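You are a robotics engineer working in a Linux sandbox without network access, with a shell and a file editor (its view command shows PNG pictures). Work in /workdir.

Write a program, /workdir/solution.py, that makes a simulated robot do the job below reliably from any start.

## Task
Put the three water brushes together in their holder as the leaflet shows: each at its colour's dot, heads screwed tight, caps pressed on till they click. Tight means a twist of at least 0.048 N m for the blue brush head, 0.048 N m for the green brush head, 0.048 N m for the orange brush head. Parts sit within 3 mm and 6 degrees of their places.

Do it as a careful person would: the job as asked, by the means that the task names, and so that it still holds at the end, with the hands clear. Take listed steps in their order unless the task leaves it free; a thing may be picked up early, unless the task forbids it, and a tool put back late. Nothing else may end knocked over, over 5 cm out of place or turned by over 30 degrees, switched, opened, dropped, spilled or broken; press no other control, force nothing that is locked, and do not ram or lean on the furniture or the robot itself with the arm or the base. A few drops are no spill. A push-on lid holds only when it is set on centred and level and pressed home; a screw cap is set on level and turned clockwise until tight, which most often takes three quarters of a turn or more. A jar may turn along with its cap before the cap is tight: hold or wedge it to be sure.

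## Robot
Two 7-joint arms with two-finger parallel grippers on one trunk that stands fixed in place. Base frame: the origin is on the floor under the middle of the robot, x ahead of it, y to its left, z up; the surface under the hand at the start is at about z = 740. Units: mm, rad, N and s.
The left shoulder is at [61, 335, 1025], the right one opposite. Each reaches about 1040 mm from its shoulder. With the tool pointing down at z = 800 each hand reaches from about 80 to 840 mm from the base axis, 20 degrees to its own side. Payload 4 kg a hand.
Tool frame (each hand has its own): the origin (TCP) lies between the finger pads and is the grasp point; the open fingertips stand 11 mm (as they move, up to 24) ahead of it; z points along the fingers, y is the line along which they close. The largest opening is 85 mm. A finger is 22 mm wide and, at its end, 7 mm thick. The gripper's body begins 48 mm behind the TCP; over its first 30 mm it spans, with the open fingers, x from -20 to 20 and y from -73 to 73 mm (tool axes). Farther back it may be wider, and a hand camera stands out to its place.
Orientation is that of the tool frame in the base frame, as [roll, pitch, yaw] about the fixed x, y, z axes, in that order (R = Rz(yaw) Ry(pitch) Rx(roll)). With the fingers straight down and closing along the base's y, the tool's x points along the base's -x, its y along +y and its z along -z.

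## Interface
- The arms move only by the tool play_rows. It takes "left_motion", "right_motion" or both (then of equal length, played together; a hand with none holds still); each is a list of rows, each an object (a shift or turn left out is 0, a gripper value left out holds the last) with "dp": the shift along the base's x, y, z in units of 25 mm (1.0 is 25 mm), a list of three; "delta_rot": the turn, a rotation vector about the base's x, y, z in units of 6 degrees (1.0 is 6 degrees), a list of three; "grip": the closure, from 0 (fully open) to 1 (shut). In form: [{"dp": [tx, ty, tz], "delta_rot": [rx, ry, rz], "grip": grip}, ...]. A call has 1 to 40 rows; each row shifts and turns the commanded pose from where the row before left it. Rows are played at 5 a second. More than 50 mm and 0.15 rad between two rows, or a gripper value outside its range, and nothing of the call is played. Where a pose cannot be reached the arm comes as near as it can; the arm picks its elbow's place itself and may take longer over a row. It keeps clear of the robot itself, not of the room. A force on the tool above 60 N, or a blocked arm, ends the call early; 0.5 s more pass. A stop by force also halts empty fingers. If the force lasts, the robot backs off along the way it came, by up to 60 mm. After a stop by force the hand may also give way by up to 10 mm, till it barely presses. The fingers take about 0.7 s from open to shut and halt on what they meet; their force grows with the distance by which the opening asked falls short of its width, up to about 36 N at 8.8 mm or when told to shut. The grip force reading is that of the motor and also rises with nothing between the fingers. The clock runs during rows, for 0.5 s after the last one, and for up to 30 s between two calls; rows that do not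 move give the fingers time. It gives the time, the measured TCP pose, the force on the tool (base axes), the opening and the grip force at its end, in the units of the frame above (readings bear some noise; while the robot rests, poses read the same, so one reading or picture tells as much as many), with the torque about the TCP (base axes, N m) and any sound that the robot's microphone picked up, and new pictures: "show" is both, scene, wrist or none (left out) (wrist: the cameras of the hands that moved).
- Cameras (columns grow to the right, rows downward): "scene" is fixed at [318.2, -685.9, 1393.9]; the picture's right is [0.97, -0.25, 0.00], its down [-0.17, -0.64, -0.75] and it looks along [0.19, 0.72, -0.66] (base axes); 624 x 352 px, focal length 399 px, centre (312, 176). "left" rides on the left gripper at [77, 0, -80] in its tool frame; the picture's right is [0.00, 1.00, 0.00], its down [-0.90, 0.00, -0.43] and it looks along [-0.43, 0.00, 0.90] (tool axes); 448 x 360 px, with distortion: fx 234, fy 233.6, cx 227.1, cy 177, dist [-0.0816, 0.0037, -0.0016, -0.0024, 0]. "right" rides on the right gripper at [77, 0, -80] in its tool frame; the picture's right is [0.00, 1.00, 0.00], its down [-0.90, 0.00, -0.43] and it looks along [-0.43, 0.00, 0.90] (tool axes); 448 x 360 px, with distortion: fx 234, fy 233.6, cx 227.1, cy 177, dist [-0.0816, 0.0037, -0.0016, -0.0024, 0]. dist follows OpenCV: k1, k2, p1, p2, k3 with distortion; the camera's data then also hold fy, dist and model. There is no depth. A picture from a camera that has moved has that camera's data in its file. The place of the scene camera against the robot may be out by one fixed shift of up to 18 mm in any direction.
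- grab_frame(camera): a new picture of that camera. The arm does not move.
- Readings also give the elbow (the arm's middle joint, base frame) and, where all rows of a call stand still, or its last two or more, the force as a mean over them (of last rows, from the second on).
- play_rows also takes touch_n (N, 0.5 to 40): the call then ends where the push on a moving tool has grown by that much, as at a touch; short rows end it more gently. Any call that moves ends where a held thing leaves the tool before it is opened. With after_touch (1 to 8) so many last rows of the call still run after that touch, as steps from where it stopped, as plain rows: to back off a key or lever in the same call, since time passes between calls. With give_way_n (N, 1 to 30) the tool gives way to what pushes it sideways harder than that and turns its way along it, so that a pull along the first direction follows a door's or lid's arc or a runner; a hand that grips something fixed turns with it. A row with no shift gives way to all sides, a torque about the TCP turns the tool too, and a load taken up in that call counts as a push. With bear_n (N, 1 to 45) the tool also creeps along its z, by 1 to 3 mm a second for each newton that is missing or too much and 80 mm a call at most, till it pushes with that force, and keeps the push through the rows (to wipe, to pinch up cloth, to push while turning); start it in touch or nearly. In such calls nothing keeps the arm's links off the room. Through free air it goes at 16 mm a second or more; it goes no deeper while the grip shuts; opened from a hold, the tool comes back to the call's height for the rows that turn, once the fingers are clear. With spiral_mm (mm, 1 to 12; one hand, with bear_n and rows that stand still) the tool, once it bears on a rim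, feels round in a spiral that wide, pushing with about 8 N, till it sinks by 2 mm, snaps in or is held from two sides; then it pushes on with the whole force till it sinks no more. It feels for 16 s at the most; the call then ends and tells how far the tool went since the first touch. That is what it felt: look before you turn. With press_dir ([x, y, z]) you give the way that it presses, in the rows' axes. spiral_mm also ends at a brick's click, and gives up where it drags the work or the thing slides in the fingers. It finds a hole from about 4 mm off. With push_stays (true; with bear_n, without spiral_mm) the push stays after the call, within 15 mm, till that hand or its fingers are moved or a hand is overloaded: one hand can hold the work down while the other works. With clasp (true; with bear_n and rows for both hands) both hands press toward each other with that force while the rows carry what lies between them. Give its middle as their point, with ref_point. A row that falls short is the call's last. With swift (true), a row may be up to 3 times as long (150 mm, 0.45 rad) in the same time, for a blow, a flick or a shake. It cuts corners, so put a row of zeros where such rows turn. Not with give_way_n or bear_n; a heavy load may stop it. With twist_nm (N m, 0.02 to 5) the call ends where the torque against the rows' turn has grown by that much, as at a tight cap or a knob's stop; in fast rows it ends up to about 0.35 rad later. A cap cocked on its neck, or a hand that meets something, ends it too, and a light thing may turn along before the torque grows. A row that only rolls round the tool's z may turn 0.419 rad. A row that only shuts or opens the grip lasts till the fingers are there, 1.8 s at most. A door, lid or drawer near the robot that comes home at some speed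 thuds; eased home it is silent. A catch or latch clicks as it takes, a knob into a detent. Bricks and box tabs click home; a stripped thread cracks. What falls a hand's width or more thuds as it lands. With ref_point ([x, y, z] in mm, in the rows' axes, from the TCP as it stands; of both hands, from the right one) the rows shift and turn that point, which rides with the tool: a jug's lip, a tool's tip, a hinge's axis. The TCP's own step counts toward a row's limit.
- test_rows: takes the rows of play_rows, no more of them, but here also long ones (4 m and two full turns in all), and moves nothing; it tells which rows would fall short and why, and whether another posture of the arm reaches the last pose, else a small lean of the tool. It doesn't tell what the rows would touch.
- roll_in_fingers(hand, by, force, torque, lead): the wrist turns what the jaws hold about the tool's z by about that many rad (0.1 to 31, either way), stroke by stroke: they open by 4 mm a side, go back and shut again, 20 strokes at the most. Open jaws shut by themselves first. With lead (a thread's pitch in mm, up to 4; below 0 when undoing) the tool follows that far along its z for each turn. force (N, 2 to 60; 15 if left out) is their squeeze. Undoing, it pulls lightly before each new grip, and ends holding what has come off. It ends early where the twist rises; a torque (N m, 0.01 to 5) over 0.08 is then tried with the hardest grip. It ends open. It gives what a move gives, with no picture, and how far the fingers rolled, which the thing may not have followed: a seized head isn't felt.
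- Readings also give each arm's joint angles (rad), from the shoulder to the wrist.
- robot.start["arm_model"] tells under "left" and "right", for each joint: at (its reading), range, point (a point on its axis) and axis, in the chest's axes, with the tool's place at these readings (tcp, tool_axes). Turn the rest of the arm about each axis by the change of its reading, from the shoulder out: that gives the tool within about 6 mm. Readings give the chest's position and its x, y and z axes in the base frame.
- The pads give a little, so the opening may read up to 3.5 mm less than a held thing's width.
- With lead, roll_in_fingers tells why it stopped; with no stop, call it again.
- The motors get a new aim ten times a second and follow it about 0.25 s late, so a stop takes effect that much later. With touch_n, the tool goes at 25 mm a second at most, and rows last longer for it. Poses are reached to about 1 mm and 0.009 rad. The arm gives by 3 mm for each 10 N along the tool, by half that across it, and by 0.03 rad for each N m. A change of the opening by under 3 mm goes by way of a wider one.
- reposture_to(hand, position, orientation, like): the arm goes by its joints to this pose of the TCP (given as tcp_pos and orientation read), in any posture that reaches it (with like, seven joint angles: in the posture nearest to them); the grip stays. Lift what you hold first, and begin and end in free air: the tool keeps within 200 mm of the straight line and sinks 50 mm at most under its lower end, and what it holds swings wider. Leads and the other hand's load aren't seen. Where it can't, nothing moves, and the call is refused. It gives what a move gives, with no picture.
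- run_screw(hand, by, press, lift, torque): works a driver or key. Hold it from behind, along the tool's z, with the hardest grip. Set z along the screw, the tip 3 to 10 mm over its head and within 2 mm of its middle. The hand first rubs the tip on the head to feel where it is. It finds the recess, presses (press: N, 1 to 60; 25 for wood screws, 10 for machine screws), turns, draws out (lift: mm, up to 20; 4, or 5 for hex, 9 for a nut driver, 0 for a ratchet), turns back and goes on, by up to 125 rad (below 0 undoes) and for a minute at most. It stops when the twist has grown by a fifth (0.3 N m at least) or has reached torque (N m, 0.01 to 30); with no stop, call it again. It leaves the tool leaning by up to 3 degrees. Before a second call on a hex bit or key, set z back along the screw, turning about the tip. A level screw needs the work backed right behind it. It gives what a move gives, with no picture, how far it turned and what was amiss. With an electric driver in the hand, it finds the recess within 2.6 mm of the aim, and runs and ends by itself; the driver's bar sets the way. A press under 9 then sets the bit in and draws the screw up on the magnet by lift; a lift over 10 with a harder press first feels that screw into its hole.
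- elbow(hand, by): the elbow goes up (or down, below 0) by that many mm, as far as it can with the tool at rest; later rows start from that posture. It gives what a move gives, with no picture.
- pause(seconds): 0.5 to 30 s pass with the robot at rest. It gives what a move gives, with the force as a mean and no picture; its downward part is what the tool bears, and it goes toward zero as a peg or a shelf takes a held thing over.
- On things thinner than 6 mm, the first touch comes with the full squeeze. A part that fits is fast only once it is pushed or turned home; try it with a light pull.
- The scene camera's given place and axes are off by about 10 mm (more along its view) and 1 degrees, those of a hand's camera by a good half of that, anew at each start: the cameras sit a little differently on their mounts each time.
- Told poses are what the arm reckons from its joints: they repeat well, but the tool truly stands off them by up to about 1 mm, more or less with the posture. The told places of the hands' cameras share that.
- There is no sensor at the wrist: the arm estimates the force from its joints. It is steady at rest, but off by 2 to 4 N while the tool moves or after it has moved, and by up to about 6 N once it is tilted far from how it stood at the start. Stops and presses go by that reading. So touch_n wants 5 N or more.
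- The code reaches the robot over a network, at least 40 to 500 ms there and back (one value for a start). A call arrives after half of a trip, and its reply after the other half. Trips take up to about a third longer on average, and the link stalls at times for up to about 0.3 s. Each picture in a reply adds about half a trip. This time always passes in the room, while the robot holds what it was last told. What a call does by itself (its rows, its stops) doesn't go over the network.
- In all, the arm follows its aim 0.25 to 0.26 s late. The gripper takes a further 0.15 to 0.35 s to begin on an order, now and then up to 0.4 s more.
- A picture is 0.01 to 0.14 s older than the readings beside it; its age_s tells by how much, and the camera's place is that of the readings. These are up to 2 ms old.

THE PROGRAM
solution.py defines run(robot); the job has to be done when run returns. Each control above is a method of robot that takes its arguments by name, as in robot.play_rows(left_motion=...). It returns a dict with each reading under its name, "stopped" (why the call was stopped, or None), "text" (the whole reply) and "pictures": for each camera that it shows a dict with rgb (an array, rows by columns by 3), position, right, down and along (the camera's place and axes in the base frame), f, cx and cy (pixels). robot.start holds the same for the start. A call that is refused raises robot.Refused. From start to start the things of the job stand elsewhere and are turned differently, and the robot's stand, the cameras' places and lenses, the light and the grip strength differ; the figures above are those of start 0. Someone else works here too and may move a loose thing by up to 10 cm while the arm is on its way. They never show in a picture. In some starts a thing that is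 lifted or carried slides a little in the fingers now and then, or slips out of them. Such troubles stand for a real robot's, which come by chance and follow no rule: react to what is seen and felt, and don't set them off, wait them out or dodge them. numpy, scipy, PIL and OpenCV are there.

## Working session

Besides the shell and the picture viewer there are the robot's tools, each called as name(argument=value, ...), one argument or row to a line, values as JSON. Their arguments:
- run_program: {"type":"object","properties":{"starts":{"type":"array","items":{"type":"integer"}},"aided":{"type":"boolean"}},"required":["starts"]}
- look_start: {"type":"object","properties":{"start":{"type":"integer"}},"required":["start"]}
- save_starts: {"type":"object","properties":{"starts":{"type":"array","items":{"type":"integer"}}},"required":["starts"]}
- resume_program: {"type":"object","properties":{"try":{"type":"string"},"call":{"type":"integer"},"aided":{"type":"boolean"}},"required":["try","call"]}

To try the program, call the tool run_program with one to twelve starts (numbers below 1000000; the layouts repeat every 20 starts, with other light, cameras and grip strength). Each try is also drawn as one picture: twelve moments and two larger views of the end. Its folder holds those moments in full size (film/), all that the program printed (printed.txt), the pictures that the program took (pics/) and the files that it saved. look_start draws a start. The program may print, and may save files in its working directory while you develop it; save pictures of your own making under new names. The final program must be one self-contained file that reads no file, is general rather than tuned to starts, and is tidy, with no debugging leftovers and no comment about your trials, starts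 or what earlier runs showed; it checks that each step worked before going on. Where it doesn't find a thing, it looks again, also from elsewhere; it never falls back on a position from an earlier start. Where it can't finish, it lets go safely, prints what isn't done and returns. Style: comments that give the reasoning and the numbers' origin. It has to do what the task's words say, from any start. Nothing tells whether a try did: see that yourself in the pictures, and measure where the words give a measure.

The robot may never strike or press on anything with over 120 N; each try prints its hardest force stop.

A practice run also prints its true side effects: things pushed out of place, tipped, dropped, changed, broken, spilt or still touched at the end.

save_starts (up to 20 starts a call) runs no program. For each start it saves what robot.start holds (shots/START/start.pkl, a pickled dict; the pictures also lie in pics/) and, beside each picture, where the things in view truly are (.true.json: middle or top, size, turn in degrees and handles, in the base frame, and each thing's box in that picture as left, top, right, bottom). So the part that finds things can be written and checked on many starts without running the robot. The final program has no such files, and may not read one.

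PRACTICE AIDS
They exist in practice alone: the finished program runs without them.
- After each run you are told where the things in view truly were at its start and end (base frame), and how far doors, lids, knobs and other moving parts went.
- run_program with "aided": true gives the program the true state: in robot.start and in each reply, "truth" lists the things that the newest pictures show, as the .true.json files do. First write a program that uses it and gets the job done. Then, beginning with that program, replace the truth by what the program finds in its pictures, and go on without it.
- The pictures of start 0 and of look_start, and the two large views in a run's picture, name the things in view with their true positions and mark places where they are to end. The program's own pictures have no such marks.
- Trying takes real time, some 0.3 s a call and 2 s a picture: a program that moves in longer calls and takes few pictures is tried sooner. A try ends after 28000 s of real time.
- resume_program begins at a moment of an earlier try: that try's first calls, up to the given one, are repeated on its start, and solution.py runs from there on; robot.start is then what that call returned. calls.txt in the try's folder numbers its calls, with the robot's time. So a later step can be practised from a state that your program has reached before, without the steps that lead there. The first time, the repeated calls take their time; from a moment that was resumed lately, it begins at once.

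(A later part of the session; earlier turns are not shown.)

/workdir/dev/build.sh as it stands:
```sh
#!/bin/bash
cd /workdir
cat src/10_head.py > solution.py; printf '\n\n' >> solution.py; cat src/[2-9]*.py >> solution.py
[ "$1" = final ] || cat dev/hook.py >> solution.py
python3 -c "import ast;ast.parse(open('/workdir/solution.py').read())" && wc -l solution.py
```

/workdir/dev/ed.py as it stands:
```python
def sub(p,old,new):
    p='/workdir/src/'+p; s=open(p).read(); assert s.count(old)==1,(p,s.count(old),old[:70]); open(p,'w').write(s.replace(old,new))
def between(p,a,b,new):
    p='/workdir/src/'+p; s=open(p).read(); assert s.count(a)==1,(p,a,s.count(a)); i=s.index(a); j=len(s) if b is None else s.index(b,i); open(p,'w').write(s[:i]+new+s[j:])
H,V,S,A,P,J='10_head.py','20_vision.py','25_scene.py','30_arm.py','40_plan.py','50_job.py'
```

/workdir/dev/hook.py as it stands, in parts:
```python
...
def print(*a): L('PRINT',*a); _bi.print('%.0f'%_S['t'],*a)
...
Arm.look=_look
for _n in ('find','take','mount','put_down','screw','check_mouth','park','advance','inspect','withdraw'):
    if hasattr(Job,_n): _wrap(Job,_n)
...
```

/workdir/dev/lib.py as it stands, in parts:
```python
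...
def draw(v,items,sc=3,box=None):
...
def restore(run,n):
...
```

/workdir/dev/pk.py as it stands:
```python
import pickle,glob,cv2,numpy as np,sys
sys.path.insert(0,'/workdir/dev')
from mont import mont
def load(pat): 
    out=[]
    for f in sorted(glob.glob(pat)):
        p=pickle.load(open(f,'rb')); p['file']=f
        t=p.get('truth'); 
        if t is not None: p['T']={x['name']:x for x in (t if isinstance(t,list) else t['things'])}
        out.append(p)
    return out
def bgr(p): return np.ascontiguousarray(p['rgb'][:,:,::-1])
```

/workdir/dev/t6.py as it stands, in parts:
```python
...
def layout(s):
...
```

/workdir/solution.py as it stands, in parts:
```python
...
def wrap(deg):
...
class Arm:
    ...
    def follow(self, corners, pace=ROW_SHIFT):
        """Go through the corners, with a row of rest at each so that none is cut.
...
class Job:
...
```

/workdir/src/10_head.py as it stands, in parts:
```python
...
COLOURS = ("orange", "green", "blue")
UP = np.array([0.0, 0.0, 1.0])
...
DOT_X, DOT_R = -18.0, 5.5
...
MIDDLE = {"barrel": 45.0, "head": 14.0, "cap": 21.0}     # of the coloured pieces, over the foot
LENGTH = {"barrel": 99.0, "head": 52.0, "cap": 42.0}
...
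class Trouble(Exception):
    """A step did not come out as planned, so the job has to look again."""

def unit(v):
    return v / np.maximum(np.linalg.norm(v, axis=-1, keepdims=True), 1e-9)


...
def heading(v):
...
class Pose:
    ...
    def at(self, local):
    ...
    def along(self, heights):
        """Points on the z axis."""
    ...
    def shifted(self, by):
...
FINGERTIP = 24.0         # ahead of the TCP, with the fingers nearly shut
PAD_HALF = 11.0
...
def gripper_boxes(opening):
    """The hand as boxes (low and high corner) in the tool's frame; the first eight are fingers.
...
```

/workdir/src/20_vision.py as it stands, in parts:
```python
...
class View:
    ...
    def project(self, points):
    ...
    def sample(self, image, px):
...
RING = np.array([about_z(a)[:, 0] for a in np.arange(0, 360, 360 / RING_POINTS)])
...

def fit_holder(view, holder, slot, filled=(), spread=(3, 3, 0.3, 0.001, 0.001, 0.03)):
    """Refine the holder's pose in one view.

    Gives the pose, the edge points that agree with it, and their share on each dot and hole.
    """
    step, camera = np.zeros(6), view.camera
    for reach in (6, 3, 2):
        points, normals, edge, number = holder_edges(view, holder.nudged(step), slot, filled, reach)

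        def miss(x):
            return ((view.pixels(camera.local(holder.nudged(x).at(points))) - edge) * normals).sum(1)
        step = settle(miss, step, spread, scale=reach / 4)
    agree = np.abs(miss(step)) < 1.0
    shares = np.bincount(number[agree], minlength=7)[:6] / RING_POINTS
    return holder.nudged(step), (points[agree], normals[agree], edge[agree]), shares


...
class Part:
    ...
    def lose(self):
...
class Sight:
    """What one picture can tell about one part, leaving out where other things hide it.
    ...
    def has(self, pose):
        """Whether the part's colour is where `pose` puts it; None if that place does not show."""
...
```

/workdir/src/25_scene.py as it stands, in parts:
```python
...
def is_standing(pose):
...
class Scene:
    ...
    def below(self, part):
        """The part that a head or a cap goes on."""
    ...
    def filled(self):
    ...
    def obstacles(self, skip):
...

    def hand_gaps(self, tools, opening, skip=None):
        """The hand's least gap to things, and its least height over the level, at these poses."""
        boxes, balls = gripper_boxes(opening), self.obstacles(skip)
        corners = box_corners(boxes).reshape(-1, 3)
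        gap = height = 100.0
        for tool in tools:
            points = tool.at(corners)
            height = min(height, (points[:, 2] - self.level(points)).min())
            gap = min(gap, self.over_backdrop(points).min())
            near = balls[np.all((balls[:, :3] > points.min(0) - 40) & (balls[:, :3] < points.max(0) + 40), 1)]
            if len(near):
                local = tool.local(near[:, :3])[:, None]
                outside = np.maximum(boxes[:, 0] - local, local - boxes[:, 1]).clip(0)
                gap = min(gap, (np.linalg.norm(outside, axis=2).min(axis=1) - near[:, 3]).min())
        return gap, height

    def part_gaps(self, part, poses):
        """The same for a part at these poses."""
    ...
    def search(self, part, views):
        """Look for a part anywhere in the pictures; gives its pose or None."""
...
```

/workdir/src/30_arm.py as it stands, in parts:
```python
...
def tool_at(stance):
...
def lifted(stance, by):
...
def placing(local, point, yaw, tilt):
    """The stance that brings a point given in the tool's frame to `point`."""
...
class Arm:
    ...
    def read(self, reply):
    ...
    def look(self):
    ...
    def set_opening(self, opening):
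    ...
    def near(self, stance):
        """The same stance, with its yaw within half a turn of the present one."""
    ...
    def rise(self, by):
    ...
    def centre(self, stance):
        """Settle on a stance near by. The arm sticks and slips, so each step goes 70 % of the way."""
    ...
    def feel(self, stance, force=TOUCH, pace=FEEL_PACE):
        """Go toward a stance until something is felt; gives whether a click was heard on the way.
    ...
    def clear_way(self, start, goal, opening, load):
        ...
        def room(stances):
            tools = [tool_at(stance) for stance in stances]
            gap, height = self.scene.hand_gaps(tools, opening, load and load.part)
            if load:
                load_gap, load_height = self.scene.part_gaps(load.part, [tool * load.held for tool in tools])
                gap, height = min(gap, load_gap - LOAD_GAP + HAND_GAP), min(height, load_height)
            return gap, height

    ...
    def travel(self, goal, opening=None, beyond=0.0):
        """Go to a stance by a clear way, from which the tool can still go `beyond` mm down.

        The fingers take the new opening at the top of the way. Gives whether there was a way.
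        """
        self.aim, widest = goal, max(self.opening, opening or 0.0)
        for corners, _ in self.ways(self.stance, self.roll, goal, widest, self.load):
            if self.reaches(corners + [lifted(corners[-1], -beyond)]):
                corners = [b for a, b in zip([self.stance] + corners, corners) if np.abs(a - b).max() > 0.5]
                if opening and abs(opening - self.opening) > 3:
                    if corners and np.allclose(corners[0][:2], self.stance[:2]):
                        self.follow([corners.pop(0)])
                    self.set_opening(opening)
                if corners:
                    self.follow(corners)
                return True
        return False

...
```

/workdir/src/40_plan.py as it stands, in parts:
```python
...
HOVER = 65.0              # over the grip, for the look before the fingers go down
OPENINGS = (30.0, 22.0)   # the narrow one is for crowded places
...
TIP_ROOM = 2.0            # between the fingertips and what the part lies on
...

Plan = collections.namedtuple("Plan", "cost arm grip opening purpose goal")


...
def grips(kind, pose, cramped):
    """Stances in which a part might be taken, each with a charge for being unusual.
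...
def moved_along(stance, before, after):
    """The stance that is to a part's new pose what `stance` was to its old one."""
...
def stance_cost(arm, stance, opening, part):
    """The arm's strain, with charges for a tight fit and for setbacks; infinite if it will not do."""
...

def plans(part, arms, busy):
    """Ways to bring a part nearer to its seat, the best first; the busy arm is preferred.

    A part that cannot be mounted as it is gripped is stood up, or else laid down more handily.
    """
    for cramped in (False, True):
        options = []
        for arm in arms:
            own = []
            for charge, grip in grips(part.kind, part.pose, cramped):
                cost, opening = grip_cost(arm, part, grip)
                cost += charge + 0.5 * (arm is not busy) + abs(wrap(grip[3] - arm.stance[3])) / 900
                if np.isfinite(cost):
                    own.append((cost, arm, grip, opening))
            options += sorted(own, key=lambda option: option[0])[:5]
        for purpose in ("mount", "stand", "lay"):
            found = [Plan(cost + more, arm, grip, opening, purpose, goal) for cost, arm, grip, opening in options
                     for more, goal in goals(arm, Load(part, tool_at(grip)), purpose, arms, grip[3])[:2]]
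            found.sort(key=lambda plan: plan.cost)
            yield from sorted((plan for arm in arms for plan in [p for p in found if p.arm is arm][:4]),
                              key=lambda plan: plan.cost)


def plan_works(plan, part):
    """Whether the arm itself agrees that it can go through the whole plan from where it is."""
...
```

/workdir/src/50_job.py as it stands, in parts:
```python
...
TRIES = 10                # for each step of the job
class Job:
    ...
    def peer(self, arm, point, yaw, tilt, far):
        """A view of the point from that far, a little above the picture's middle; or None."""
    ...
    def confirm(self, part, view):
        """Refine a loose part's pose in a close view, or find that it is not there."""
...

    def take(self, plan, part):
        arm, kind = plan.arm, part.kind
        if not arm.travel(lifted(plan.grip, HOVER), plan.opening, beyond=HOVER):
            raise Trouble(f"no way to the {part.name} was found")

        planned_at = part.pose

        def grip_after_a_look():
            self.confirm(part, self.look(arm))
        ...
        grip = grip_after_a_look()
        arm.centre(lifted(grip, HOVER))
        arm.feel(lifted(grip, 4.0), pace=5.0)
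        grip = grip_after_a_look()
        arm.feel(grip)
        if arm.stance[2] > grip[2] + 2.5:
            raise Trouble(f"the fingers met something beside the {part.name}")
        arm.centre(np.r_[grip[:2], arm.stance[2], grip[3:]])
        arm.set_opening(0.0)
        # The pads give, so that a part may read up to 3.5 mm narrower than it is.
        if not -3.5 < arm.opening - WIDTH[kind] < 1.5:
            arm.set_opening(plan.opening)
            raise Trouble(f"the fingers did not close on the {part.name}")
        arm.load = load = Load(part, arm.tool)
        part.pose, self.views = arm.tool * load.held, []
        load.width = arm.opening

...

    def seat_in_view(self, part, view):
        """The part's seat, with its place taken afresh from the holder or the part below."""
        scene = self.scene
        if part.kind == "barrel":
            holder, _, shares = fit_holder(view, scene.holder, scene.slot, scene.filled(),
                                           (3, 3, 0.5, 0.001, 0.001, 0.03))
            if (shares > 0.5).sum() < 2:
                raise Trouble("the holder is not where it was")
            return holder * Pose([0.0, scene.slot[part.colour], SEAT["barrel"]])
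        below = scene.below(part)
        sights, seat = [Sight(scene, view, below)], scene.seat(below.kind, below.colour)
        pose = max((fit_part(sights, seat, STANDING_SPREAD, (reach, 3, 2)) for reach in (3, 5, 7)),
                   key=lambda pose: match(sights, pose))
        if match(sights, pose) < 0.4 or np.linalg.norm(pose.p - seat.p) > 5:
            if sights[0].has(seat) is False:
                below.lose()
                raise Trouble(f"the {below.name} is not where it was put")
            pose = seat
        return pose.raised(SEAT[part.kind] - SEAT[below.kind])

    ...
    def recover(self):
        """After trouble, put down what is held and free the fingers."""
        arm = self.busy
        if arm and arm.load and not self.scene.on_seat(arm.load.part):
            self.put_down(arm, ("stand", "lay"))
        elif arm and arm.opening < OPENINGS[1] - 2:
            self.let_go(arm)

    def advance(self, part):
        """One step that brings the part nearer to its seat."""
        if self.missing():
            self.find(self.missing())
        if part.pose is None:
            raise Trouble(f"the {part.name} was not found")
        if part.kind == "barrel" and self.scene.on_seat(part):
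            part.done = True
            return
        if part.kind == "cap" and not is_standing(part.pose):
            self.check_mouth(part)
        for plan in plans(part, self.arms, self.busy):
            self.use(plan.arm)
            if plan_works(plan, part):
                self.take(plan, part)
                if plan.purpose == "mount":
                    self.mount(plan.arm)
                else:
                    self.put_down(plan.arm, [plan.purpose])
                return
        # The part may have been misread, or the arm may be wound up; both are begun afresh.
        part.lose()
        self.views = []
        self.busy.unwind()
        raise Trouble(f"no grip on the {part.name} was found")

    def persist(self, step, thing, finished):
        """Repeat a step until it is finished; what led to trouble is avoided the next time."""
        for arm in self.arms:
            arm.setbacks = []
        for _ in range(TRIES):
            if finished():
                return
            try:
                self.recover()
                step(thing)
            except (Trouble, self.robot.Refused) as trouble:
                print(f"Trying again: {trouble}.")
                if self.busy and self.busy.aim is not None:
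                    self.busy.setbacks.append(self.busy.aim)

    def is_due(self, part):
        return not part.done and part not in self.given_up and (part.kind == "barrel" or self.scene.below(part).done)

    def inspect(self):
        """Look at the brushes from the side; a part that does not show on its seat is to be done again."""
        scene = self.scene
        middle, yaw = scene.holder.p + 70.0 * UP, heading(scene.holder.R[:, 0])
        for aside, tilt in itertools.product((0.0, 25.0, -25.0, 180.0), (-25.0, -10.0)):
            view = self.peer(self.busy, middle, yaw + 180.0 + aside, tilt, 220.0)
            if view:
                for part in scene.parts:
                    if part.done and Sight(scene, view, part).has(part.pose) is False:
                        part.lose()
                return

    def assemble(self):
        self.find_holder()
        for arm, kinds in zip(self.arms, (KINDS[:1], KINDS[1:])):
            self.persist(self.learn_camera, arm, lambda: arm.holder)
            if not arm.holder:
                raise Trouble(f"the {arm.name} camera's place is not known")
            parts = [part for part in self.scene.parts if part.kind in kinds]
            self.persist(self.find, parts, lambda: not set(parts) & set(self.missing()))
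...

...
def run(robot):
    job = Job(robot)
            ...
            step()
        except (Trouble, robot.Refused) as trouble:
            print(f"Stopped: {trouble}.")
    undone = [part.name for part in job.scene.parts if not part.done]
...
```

```bash
cd /workdir; cp -r src /tmp/src_before; cat > /tmp/e.py <<'E'
exec(open('/workdir/dev/ed.py').read())
# 1: on the way, the space between the fingers counts as hand
sub(S,'''    def hand_gaps(self, tools, opening, skip=None):
        """The hand's least gap to things, and its least height over the level, at these poses."""
        boxes, balls = gripper_boxes(opening), self.obstacles(skip)
''','''    def hand_gaps(self, tools, opening, skip=None, solid=False):
        """The hand's least gap to things, and its least height over the level, at these poses.

        With `solid` the space between the fingers counts as hand, as it must if they may narrow.
        """
        boxes, balls = gripper_boxes(opening), self.obstacles(skip)
        if solid:
            boxes = np.vstack([boxes, [[(-20, -opening / 2, -48), (20, opening / 2, -14)],
                                       [(-PAD_HALF, -opening / 2, -14), (PAD_HALF, opening / 2, FINGERTIP)]]])
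''')
sub(A,"self.scene.hand_gaps(tools, opening, load and load.part)","self.scene.hand_gaps(tools, opening, load and load.part, solid=True)")
sub(A,"if opening and abs(opening - self.opening) > 3:","if opening is not None and abs(opening - self.opening) > 3:")
# 2, 3: plans
sub(P,'''Plan = collections.namedtuple("Plan", "cost arm grip opening purpose goal")
''','''SHOVES = (30.0, 55.0, 85.0)    # the longest frees a barrel's middle from another barrel beside it
RUN_UP = 5.0                   # between the fingers and a part's end before a shove

# `pose` is the part's pose that the plan was made for.
Plan = collections.namedtuple("Plan", "cost arm pose grip opening purpose goal")
''')
sub(P,'''def plans(part, arms, busy):
    """Ways to bring a part nearer to its seat, the best first; the busy arm is preferred.

    A part that cannot be mounted as it is gripped is stood up, or else laid down more handily.
    """
    for cramped in (False, True):
        options = []
''','''def shoves(part, arms):
    """Plans to push a lying part lengthwise with shut fingers, to where there is room beside it.

    The camera leads, so that the part stays in view. A head is not pushed by its bristles.
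    """
    scene, kind, pose = arms[0].scene, part.kind, part.pose
    level = scene.level(pose.along(MIDDLE[kind]))
    for sign, far in itertools.product((1,) if kind == "head" else (1, -1), SHOVES):
        way = sign * unit(pose.axis * [1, 1, 0])
        passed = [pose.shifted(mm * way) for mm in np.linspace(0.0, far, 12)]
        # It may brush along what it lies against, but has to end wholly on the same level.
        if scene.part_gaps(part, passed)[0] < -4 or np.any(scene.level(passed[-1].along([0, LENGTH[kind]])) != level):
            continue
        then = min(stance_cost(arm, grip, OPENINGS[0], part) for arm in arms for _, grip in grips(kind, passed[-1], True))
        behind = pose.along(LENGTH[kind] * (sign < 0)) - (PAD_HALF + RUN_UP) * way
        for arm, aside in itertools.product(arms, (0.0, -4.0, 4.0)):
            first = placing([0.0, aside, FINGERTIP], np.r_[behind[:2], level + TIP_ROOM], heading(-way), 0.0)
            last = first + np.r_[(far + RUN_UP) * way, 0.0, 0.0]
            cost = then + far / 200 + max(stance_cost(arm, stance, 0.0, part) for stance in np.linspace(first, last, 8))
            if np.isfinite(cost):
                yield Plan(cost, arm, pose, first, 0.0, "shove", last)


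def plans(part, arms, busy):
    """Ways to bring a part nearer to its seat, the best first; the busy arm is preferred.

    A part that cannot be mounted as it is gripped is stood up, or else laid down more handily.
    One that cannot be gripped at all is pushed clear.
    """
    for cramped in (False, True):
        options, pose = [], part.pose
''')
sub(P,"grips(part.kind, part.pose, cramped)","grips(part.kind, pose, cramped)")
sub(P,"Plan(cost + more, arm, grip, opening, purpose, goal) for cost, arm, grip, opening in options","Plan(cost + more, arm, pose, grip, opening, purpose, goal) for cost, arm, grip, opening in options")
sub(P,'''                              key=lambda plan: plan.cost)

''','''                              key=lambda plan: plan.cost)
    if not is_standing(part.pose):
        yield from sorted(shoves(part, arms), key=lambda plan: plan.cost)[:4]

''')
between(J,"    def take(self, plan, part):","        arm.set_opening(0.0)\n",'''    def approach(self, plan, part):
        """Bring the fingers down to the part, with a look from above and one from close by."""
        arm = plan.arm
        if not arm.travel(lifted(plan.grip, HOVER), plan.opening, beyond=HOVER):
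            raise Trouble(f"no way to the {part.name} was found")

        def grip_after_a_look():
            self.confirm(part, self.look(arm))
            grip = arm.near(moved_along(plan.grip, plan.pose, part.pose))
            if (np.linalg.norm(part.pose.p - plan.pose.p) > 9
                    or self.scene.hand_gaps([tool_at(grip)], plan.opening, part)[0] < 0):
                raise Trouble(f"the way to the {part.name} has changed")
            return grip

        grip = grip_after_a_look()
        arm.centre(lifted(grip, HOVER))
        arm.feel(lifted(grip, 4.0), pace=5.0)
        grip = grip_after_a_look()
        arm.feel(grip)
        if arm.stance[2] > grip[2] + 2.5:
            raise Trouble(f"the fingers met something beside the {part.name}")
        arm.centre(np.r_[grip[:2], arm.stance[2], grip[3:]])

    def shove(self, plan, part):
        """Push the part along; where it has come to rest is then looked for."""
        arm, start = plan.arm, plan.arm.tool.p
        arm.feel(arm.stance + (moved_along(plan.goal, plan.pose, part.pose)
                               - moved_along(plan.grip, plan.pose, part.pose)))
        part.pose, self.views = part.pose.shifted(arm.tool.p - start), []
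        part.lose()
        arm.rise(HOVER)

    def take(self, plan, part):
        arm, kind = plan.arm, part.kind
''')
sub(J,'''                self.take(plan, part)
                if plan.purpose == "mount":
''','''                self.approach(plan, part)
                if plan.purpose == "shove":
                    return self.shove(plan, part)
                self.take(plan, part)
                if plan.purpose == "mount":
''')
sub(J,"elif arm and arm.opening < OPENINGS[1] - 2:","elif arm and 3 < arm.opening < OPENINGS[1] - 2:")
# 4: holder check
sub(H,'''def unit(v):''','''class Halt(Exception):
    """Going on would do harm."""


def unit(v):''')
sub(J,'''    def seat_in_view(self, part, view):
        """The part's seat, with its place taken afresh from the holder or the part below."""
        scene = self.scene
        if part.kind == "barrel":
            holder, _, shares = fit_holder(view, scene.holder, scene.slot, scene.filled(),
                                           (3, 3, 0.5, 0.001, 0.001, 0.03))
            if (shares > 0.5).sum() < 2:
''','''    def holder_in_view(self, view):
        """The holder's pose, if two of its dots or holes show about where they were; else None."""
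        scene = self.scene
        holder, _, shares = fit_holder(view, scene.holder, scene.slot, scene.filled())
        return holder if (shares > 0.5).sum() >= 2 else None

    def seat_in_view(self, part, view):
        """The part's seat, with its place taken afresh from the holder or the part below."""
        scene = self.scene
        if part.kind == "barrel":
            holder = self.holder_in_view(view)
            if holder is None:
''')
sub(V,"spread=(3, 3, 0.3, 0.001, 0.001, 0.03)","spread=(3, 3, 0.5, 0.001, 0.001, 0.03)")
between(J,"    def inspect(self):","    def assemble(self):",'''    def inspect(self):
        """Look at the brushes from the side; a part that does not show on its seat is to be done again.

        Every clearance is reckoned from the holder, so the job ends if three views all miss that.
        """
        scene = self.scene
        middle, yaw = scene.holder.p + 70.0 * UP, heading(scene.holder.R[:, 0])
        views = (self.peer(self.busy, middle, yaw + 180.0 + aside, tilt, 220.0)
                 for aside, tilt in itertools.product((0.0, 25.0, -25.0, 180.0), (-25.0, -10.0)))
        for count, view in enumerate(filter(None, views), 1):
            if self.holder_in_view(view):
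                for part in scene.parts:
                    if part.done and Sight(scene, view, part).has(part.pose) is False:
                        part.lose()
                return
            if count == 3:
                raise Halt("the holder has left its place")

''')
sub(J,'''        for arm in self.arms:
            arm.setbacks = []
        for _ in range(TRIES):
            if finished():
                return
            try:
                self.recover()
                step(thing)
            except (Trouble, self.robot.Refused) as trouble:
                print(f"Trying again: {trouble}.")
''','''        for arm in self.arms:
            arm.setbacks = []
        troubles = 0
        for _ in range(TRIES):
            if finished():
                return
            try:
                self.recover()
                if troubles == 2 and self.scene.filled():      # brushes may have been knocked
                    self.inspect()
                step(thing)
            except (Trouble, self.robot.Refused) as trouble:
                print(f"Trying again: {trouble}.")
                troubles += 1
''')
sub(J,"        except (Trouble, robot.Refused) as trouble:\n            print(f\"Stopped","        except (Halt, Trouble, robot.Refused) as trouble:\n            print(f\"Stopped")
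E
python3 /tmp/e.py; grep -n "fit_holder" src/*; sed -i "s/for _n in ('find','take',/for _n in ('find','approach','shove',/" dev/hook.py; dev/build.sh
cat > dev/t17.py <<'E'
exec(open('/workdir/dev/t6.py').read().split("if __name__")[0])
np.set_printoptions(precision=1)
for run,n,name,s in (('016_start60',20,'orange barrel',0),('016_start70',69,'green cap',10),('016_start71',19,'orange barrel',11)):
    sc,v=restore(run,n); j=layout(s); j.scene=sc
    for a in j.arms: a.scene=sc
    p=[q for q in sc.parts if q.name==name][0]
    if p.pose is None:
        v0=restore(run,n-1)[1]; p.pose=sc.search(p,[v0,v])
    t0=time.time()
    for pl in plans(p,j.arms,j.arms[0]): print(run,round(pl.cost,2),pl.arm.name,pl.purpose,pl.grip,pl.goal,plan_works(pl,p))
    print(run,time.time()-t0)
# holder check on the closing views
S_=[]
for d in sorted(glob.glob('runs/01[4-6]*')):
    L=open(d+'/log.txt').read().split('\n'); 
    for i,l in enumerate(L):
        if l[7:].strip().startswith('inspect'):
            k=next((x for x in L[i:i+30] if 'LOOK' in x),None)
            if k:
                sc,v=restore(d[5:],int(k.split()[2])); sh=fit_holder(v,sc.holder,sc.slot,sc.filled())[2]; S_.append((round(np.sort(sh)[-2],2),d[5:]))
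print(sorted(S_)[:10],len(S_))
E
python3 dev/t17.py
```

```text
src/20_vision.py:178:        pose, evidence, shares = fit_holder(view, guess, slot, filled, (5, 5, 10, 0.015, 0.015, 0.05))
src/20_vision.py:218:def fit_holder(view, holder, slot, filled=(), spread=(3, 3, 0.5, 0.001, 0.001, 0.03)):
src/50_job.py:257:        holder, _, shares = fit_holder(view, scene.holder, scene.slot, scene.filled())
1917 solution.py
016_start60 1.32 left shove [ 450.8  179.8  783.  -178.9    0. ] [ 540.8  181.6  783.  -178.9    0. ] True
016_start60 1.35 left shove [581.8 182.4 783.    1.1   0. ] [491.8 180.6 783.    1.1   0. ] True
016_start60 1.69 left shove [ 450.7  183.8  783.  -178.9    0. ] [ 540.7  185.6  783.  -178.9    0. ] True
016_start60 1.73 left shove [581.7 186.4 783.    1.1   0. ] [491.7 184.6 783.    1.1   0. ] True
016_start60 0.3394761085510254
016_start70 2.46 left shove [504.  -30.9 783.8   5.3   0. ] [469.2 -34.1 783.8   5.3   0. ] True
016_start70 2.46 right shove [504.  -30.9 783.8   5.3   0. ] [469.2 -34.1 783.8   5.3   0. ] True
016_start70 0.2707633972167969
016_start71 0.0372927188873291
[(np.float64(0.0), '016_start63'), (np.float64(0.0), '016_start63'), (np.float64(0.29), '015_start58'), (np.float64(0.29), '016_start68'), (np.float64(0.33), '015_start45'), (np.float64(0.42), '014_start12'), (np.float64(0.42), '015_start59'), (np.float64(0.42), '016_start61'), (np.float64(0.42), '016_start62'), (np.float64(0.42), '016_start69')] 30
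```

```bash
cd /workdir; cat > dev/t18.py <<'E'
exec(open('/workdir/dev/lib.py').read())
S_=[];ims=[]
for d in sorted(glob.glob('runs/01[4-6]*')):
    L=open(d+'/log.txt').read().split('\n'); 
    for i,l in enumerate(L):
        if l[7:].strip().startswith('inspect'):
            k=next((x for x in L[i:i+30] if 'LOOK' in x),None)
            if k:
                sc,v=restore(d[5:],int(k.split()[2])); h,ev,sh=fit_holder(v,sc.holder,sc.slot,sc.filled())
                dots=[v.sample(v.maps[c],v.project(sc.holder.at([DOT_X-2,sc.slot[c],0]+2.5*RING))).mean() for c in COLOURS]
                print(d[5:],sh[:3],len(ev[0]),np.array(dots))
                if d[-2:] in('58','68','45') : ims.append(draw(v,[(ev[2],(255,0,255))],2,(80,60,380,330)))
cv2.imwrite('pics/a.png',np.hstack(ims))
E
python3 dev/t18.py
```

```text
014_start12 [0.   0.42 0.75] 68 [1.   0.97 0.89]
014_start16 [0.62 0.   0.5 ] 84 [1.   1.   0.96]
014_start19 [0.54 0.   0.5 ] 82 [1.   1.   0.96]
014_start35 [0.54 0.   0.46] 81 [1. 1. 1.]
015_start40 [0.5 0.  0.5] 82 [0.99 1.   0.97]
015_start43 [0.54 0.   0.5 ] 82 [1.   1.   0.98]
015_start45 [0.33 0.   0.33] 73 [1.   1.   0.96]
015_start46 [0.5  0.   0.54] 82 [1.   1.   0.99]
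015_start49 [0.62 0.   0.46] 83 [0.99 1.   1.  ]
015_start50 [0.5  0.   0.54] 82 [1.   1.   0.96]
015_start53 [0.5  0.   0.54] 82 [0.94 1.   0.96]
015_start54 [0.5  0.   0.54] 82 [0.98 1.   0.95]
015_start55 [0.5  0.   0.54] 82 [1.   1.   0.96]
015_start57 [0.58 0.   0.46] 82 [1.   1.   0.98]
015_start58 [0.29 0.   0.29] 70 [1.   1.   0.98]
015_start59 [0.42 0.   0.54] 80 [0.99 1.   0.97]
016_start60 [1. 0. 1.] 153 [1.   1.   0.92]
016_start60 [1. 0. 1.] 153 [1.   1.   0.91]
016_start61 [0.5  0.   0.42] 79 [0.98 1.   1.  ]
016_start62 [0.42 0.   0.54] 80 [0.99 1.   0.96]
016_start63 [0. 0. 0.] 12 [0. 0. 0.]
016_start63 [0. 0. 0.] 20 [0. 0. 0.]
016_start64 [0.58 0.   0.5 ] 83 [1.   1.   0.91]
016_start67 [0.5 0.  0.5] 81 [0.97 1.   1.  ]
016_start68 [0.29 0.   0.33] 72 [1.   1.   0.94]
016_start69 [0.42 0.   0.54] 77 [1. 1. 1.]
016_start70 [0.46 0.   0.54] 79 [1.   1.   0.94]
016_start70 [0.42 0.   0.54] 80 [1.   1.   0.92]
016_start71 [1.   0.   0.54] 118 [1.   1.   0.98]
016_start71 [1.   0.   0.54] 118 [1.   1.   0.99]
```

View /workdir/pics/a.png

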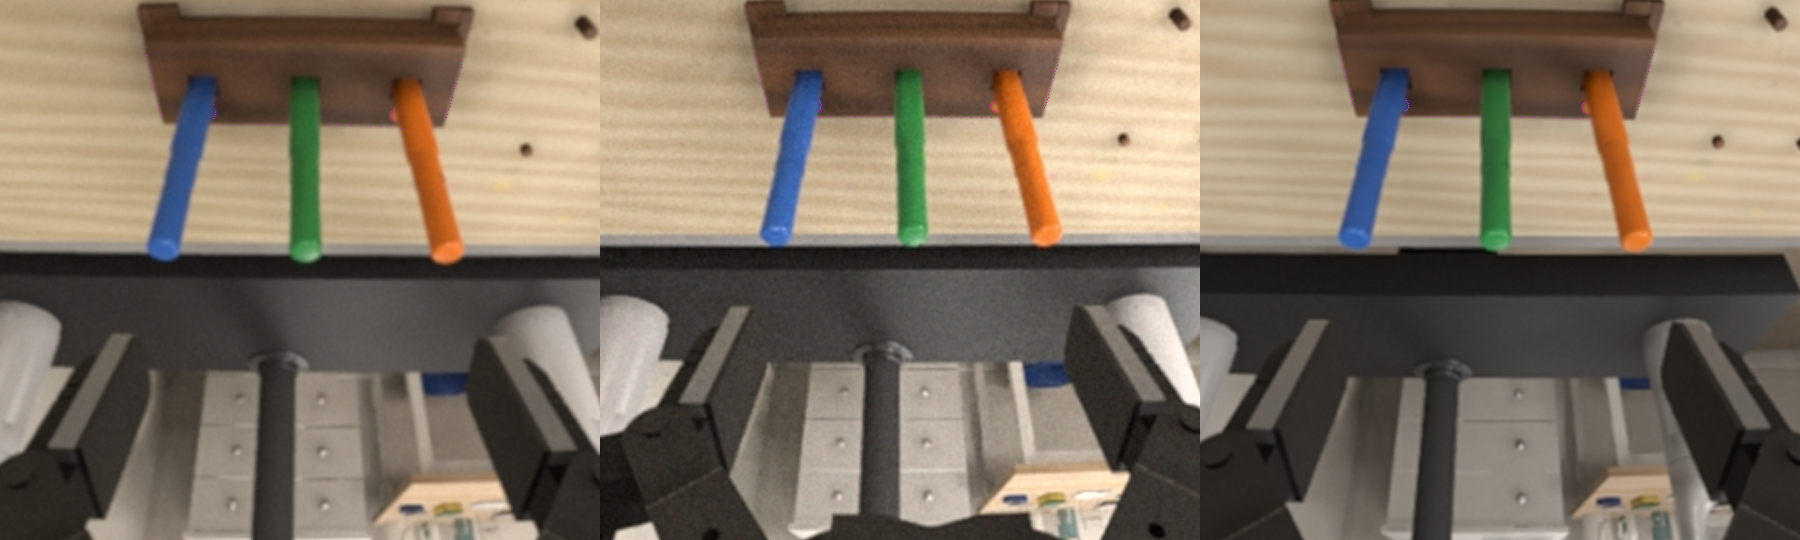

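```bash
cd /workdir; cat > /tmp/e.py <<'E'
exec(open('/workdir/dev/ed.py').read())
between(J,"    def holder_in_view(self, view):","    def seat_in_view","")
sub(J,'''            holder = self.holder_in_view(view)
            if holder is None:
''','''            holder, _, shares = fit_holder(view, scene.holder, scene.slot, scene.filled())
            if (shares > 0.5).sum() < 2:
''')
sub(J,'''            if self.holder_in_view(view):
''','''            dots = [view.sample(view.maps[colour], view.project(scene.holder.at([DOT_X, y, 0.0] + 2.5 * RING))).mean()
                    for colour, y in scene.slot.items()]
            if np.median(dots) > 0.5:          # a dot, or the brush that hides it, has its colour there
''')
E
python3 /tmp/e.py
cat > dev/inject3.py <<'E'

# ============================ dev: parts put down in awkward places
_I={'todo':{'orange barrel','green cap','blue head','green barrel'}}
_mount=Job.mount
def _m(self,arm):
    part=arm.load.part; sc=self.scene
    if part.name in _I['todo']:
        if part.kind=='barrel':
            other=[q for q in sc.parts if q.kind=='barrel' and q is not part and not q.done and q.pose is not None]
            if other:
                _I['todo'].discard(part.name); o=other[-1].pose; load=arm.load
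                side=np.cross(UP,o.axis); side*=np.sign(side@(part.pose.p-o.p))
                tilt=min(wrap(load.upright_tilt+np.array([90.,-90.])),key=abs)
                g=arm.near(placing(load.held.along(45.),o.along(45.)+side*26,heading(o.axis),tilt))
                if arm.travel(lifted(g,60)):
                    arm.feel(lifted(g,13)); arm.follow([lifted(g,13)-np.r_[side*5,0,0]]); L('INJECT beside',part.name); arm.load=None; arm.set_opening(22.); arm.rise(60); part.lose(); self.views=[]
                    raise Trouble('injected')
    return _mount(self,arm)
Job.mount=_m
_pd=Job.put_down
def print(*a):
    L('PRINT',*a)
    if 'Trying' not in a[0]: _bi.print('%.0f'%_S['t'],*a)
E
dev/build.sh; cat dev/inject2.py >> solution.py; grep -n "" runs/016_start60/calls.txt | sed -n '1,3p'; awk '{print}' runs/016_start70/calls.txt | tail -3
```

```text
1913 solution.py
1:1 0.2 s test_rows
2:2 3.5 s play_rows
3:3 3.6 s test_rows
853 1708.9 s play_rows
854 1709.2 s grab_frame
855 1710.6 s play_rows
```

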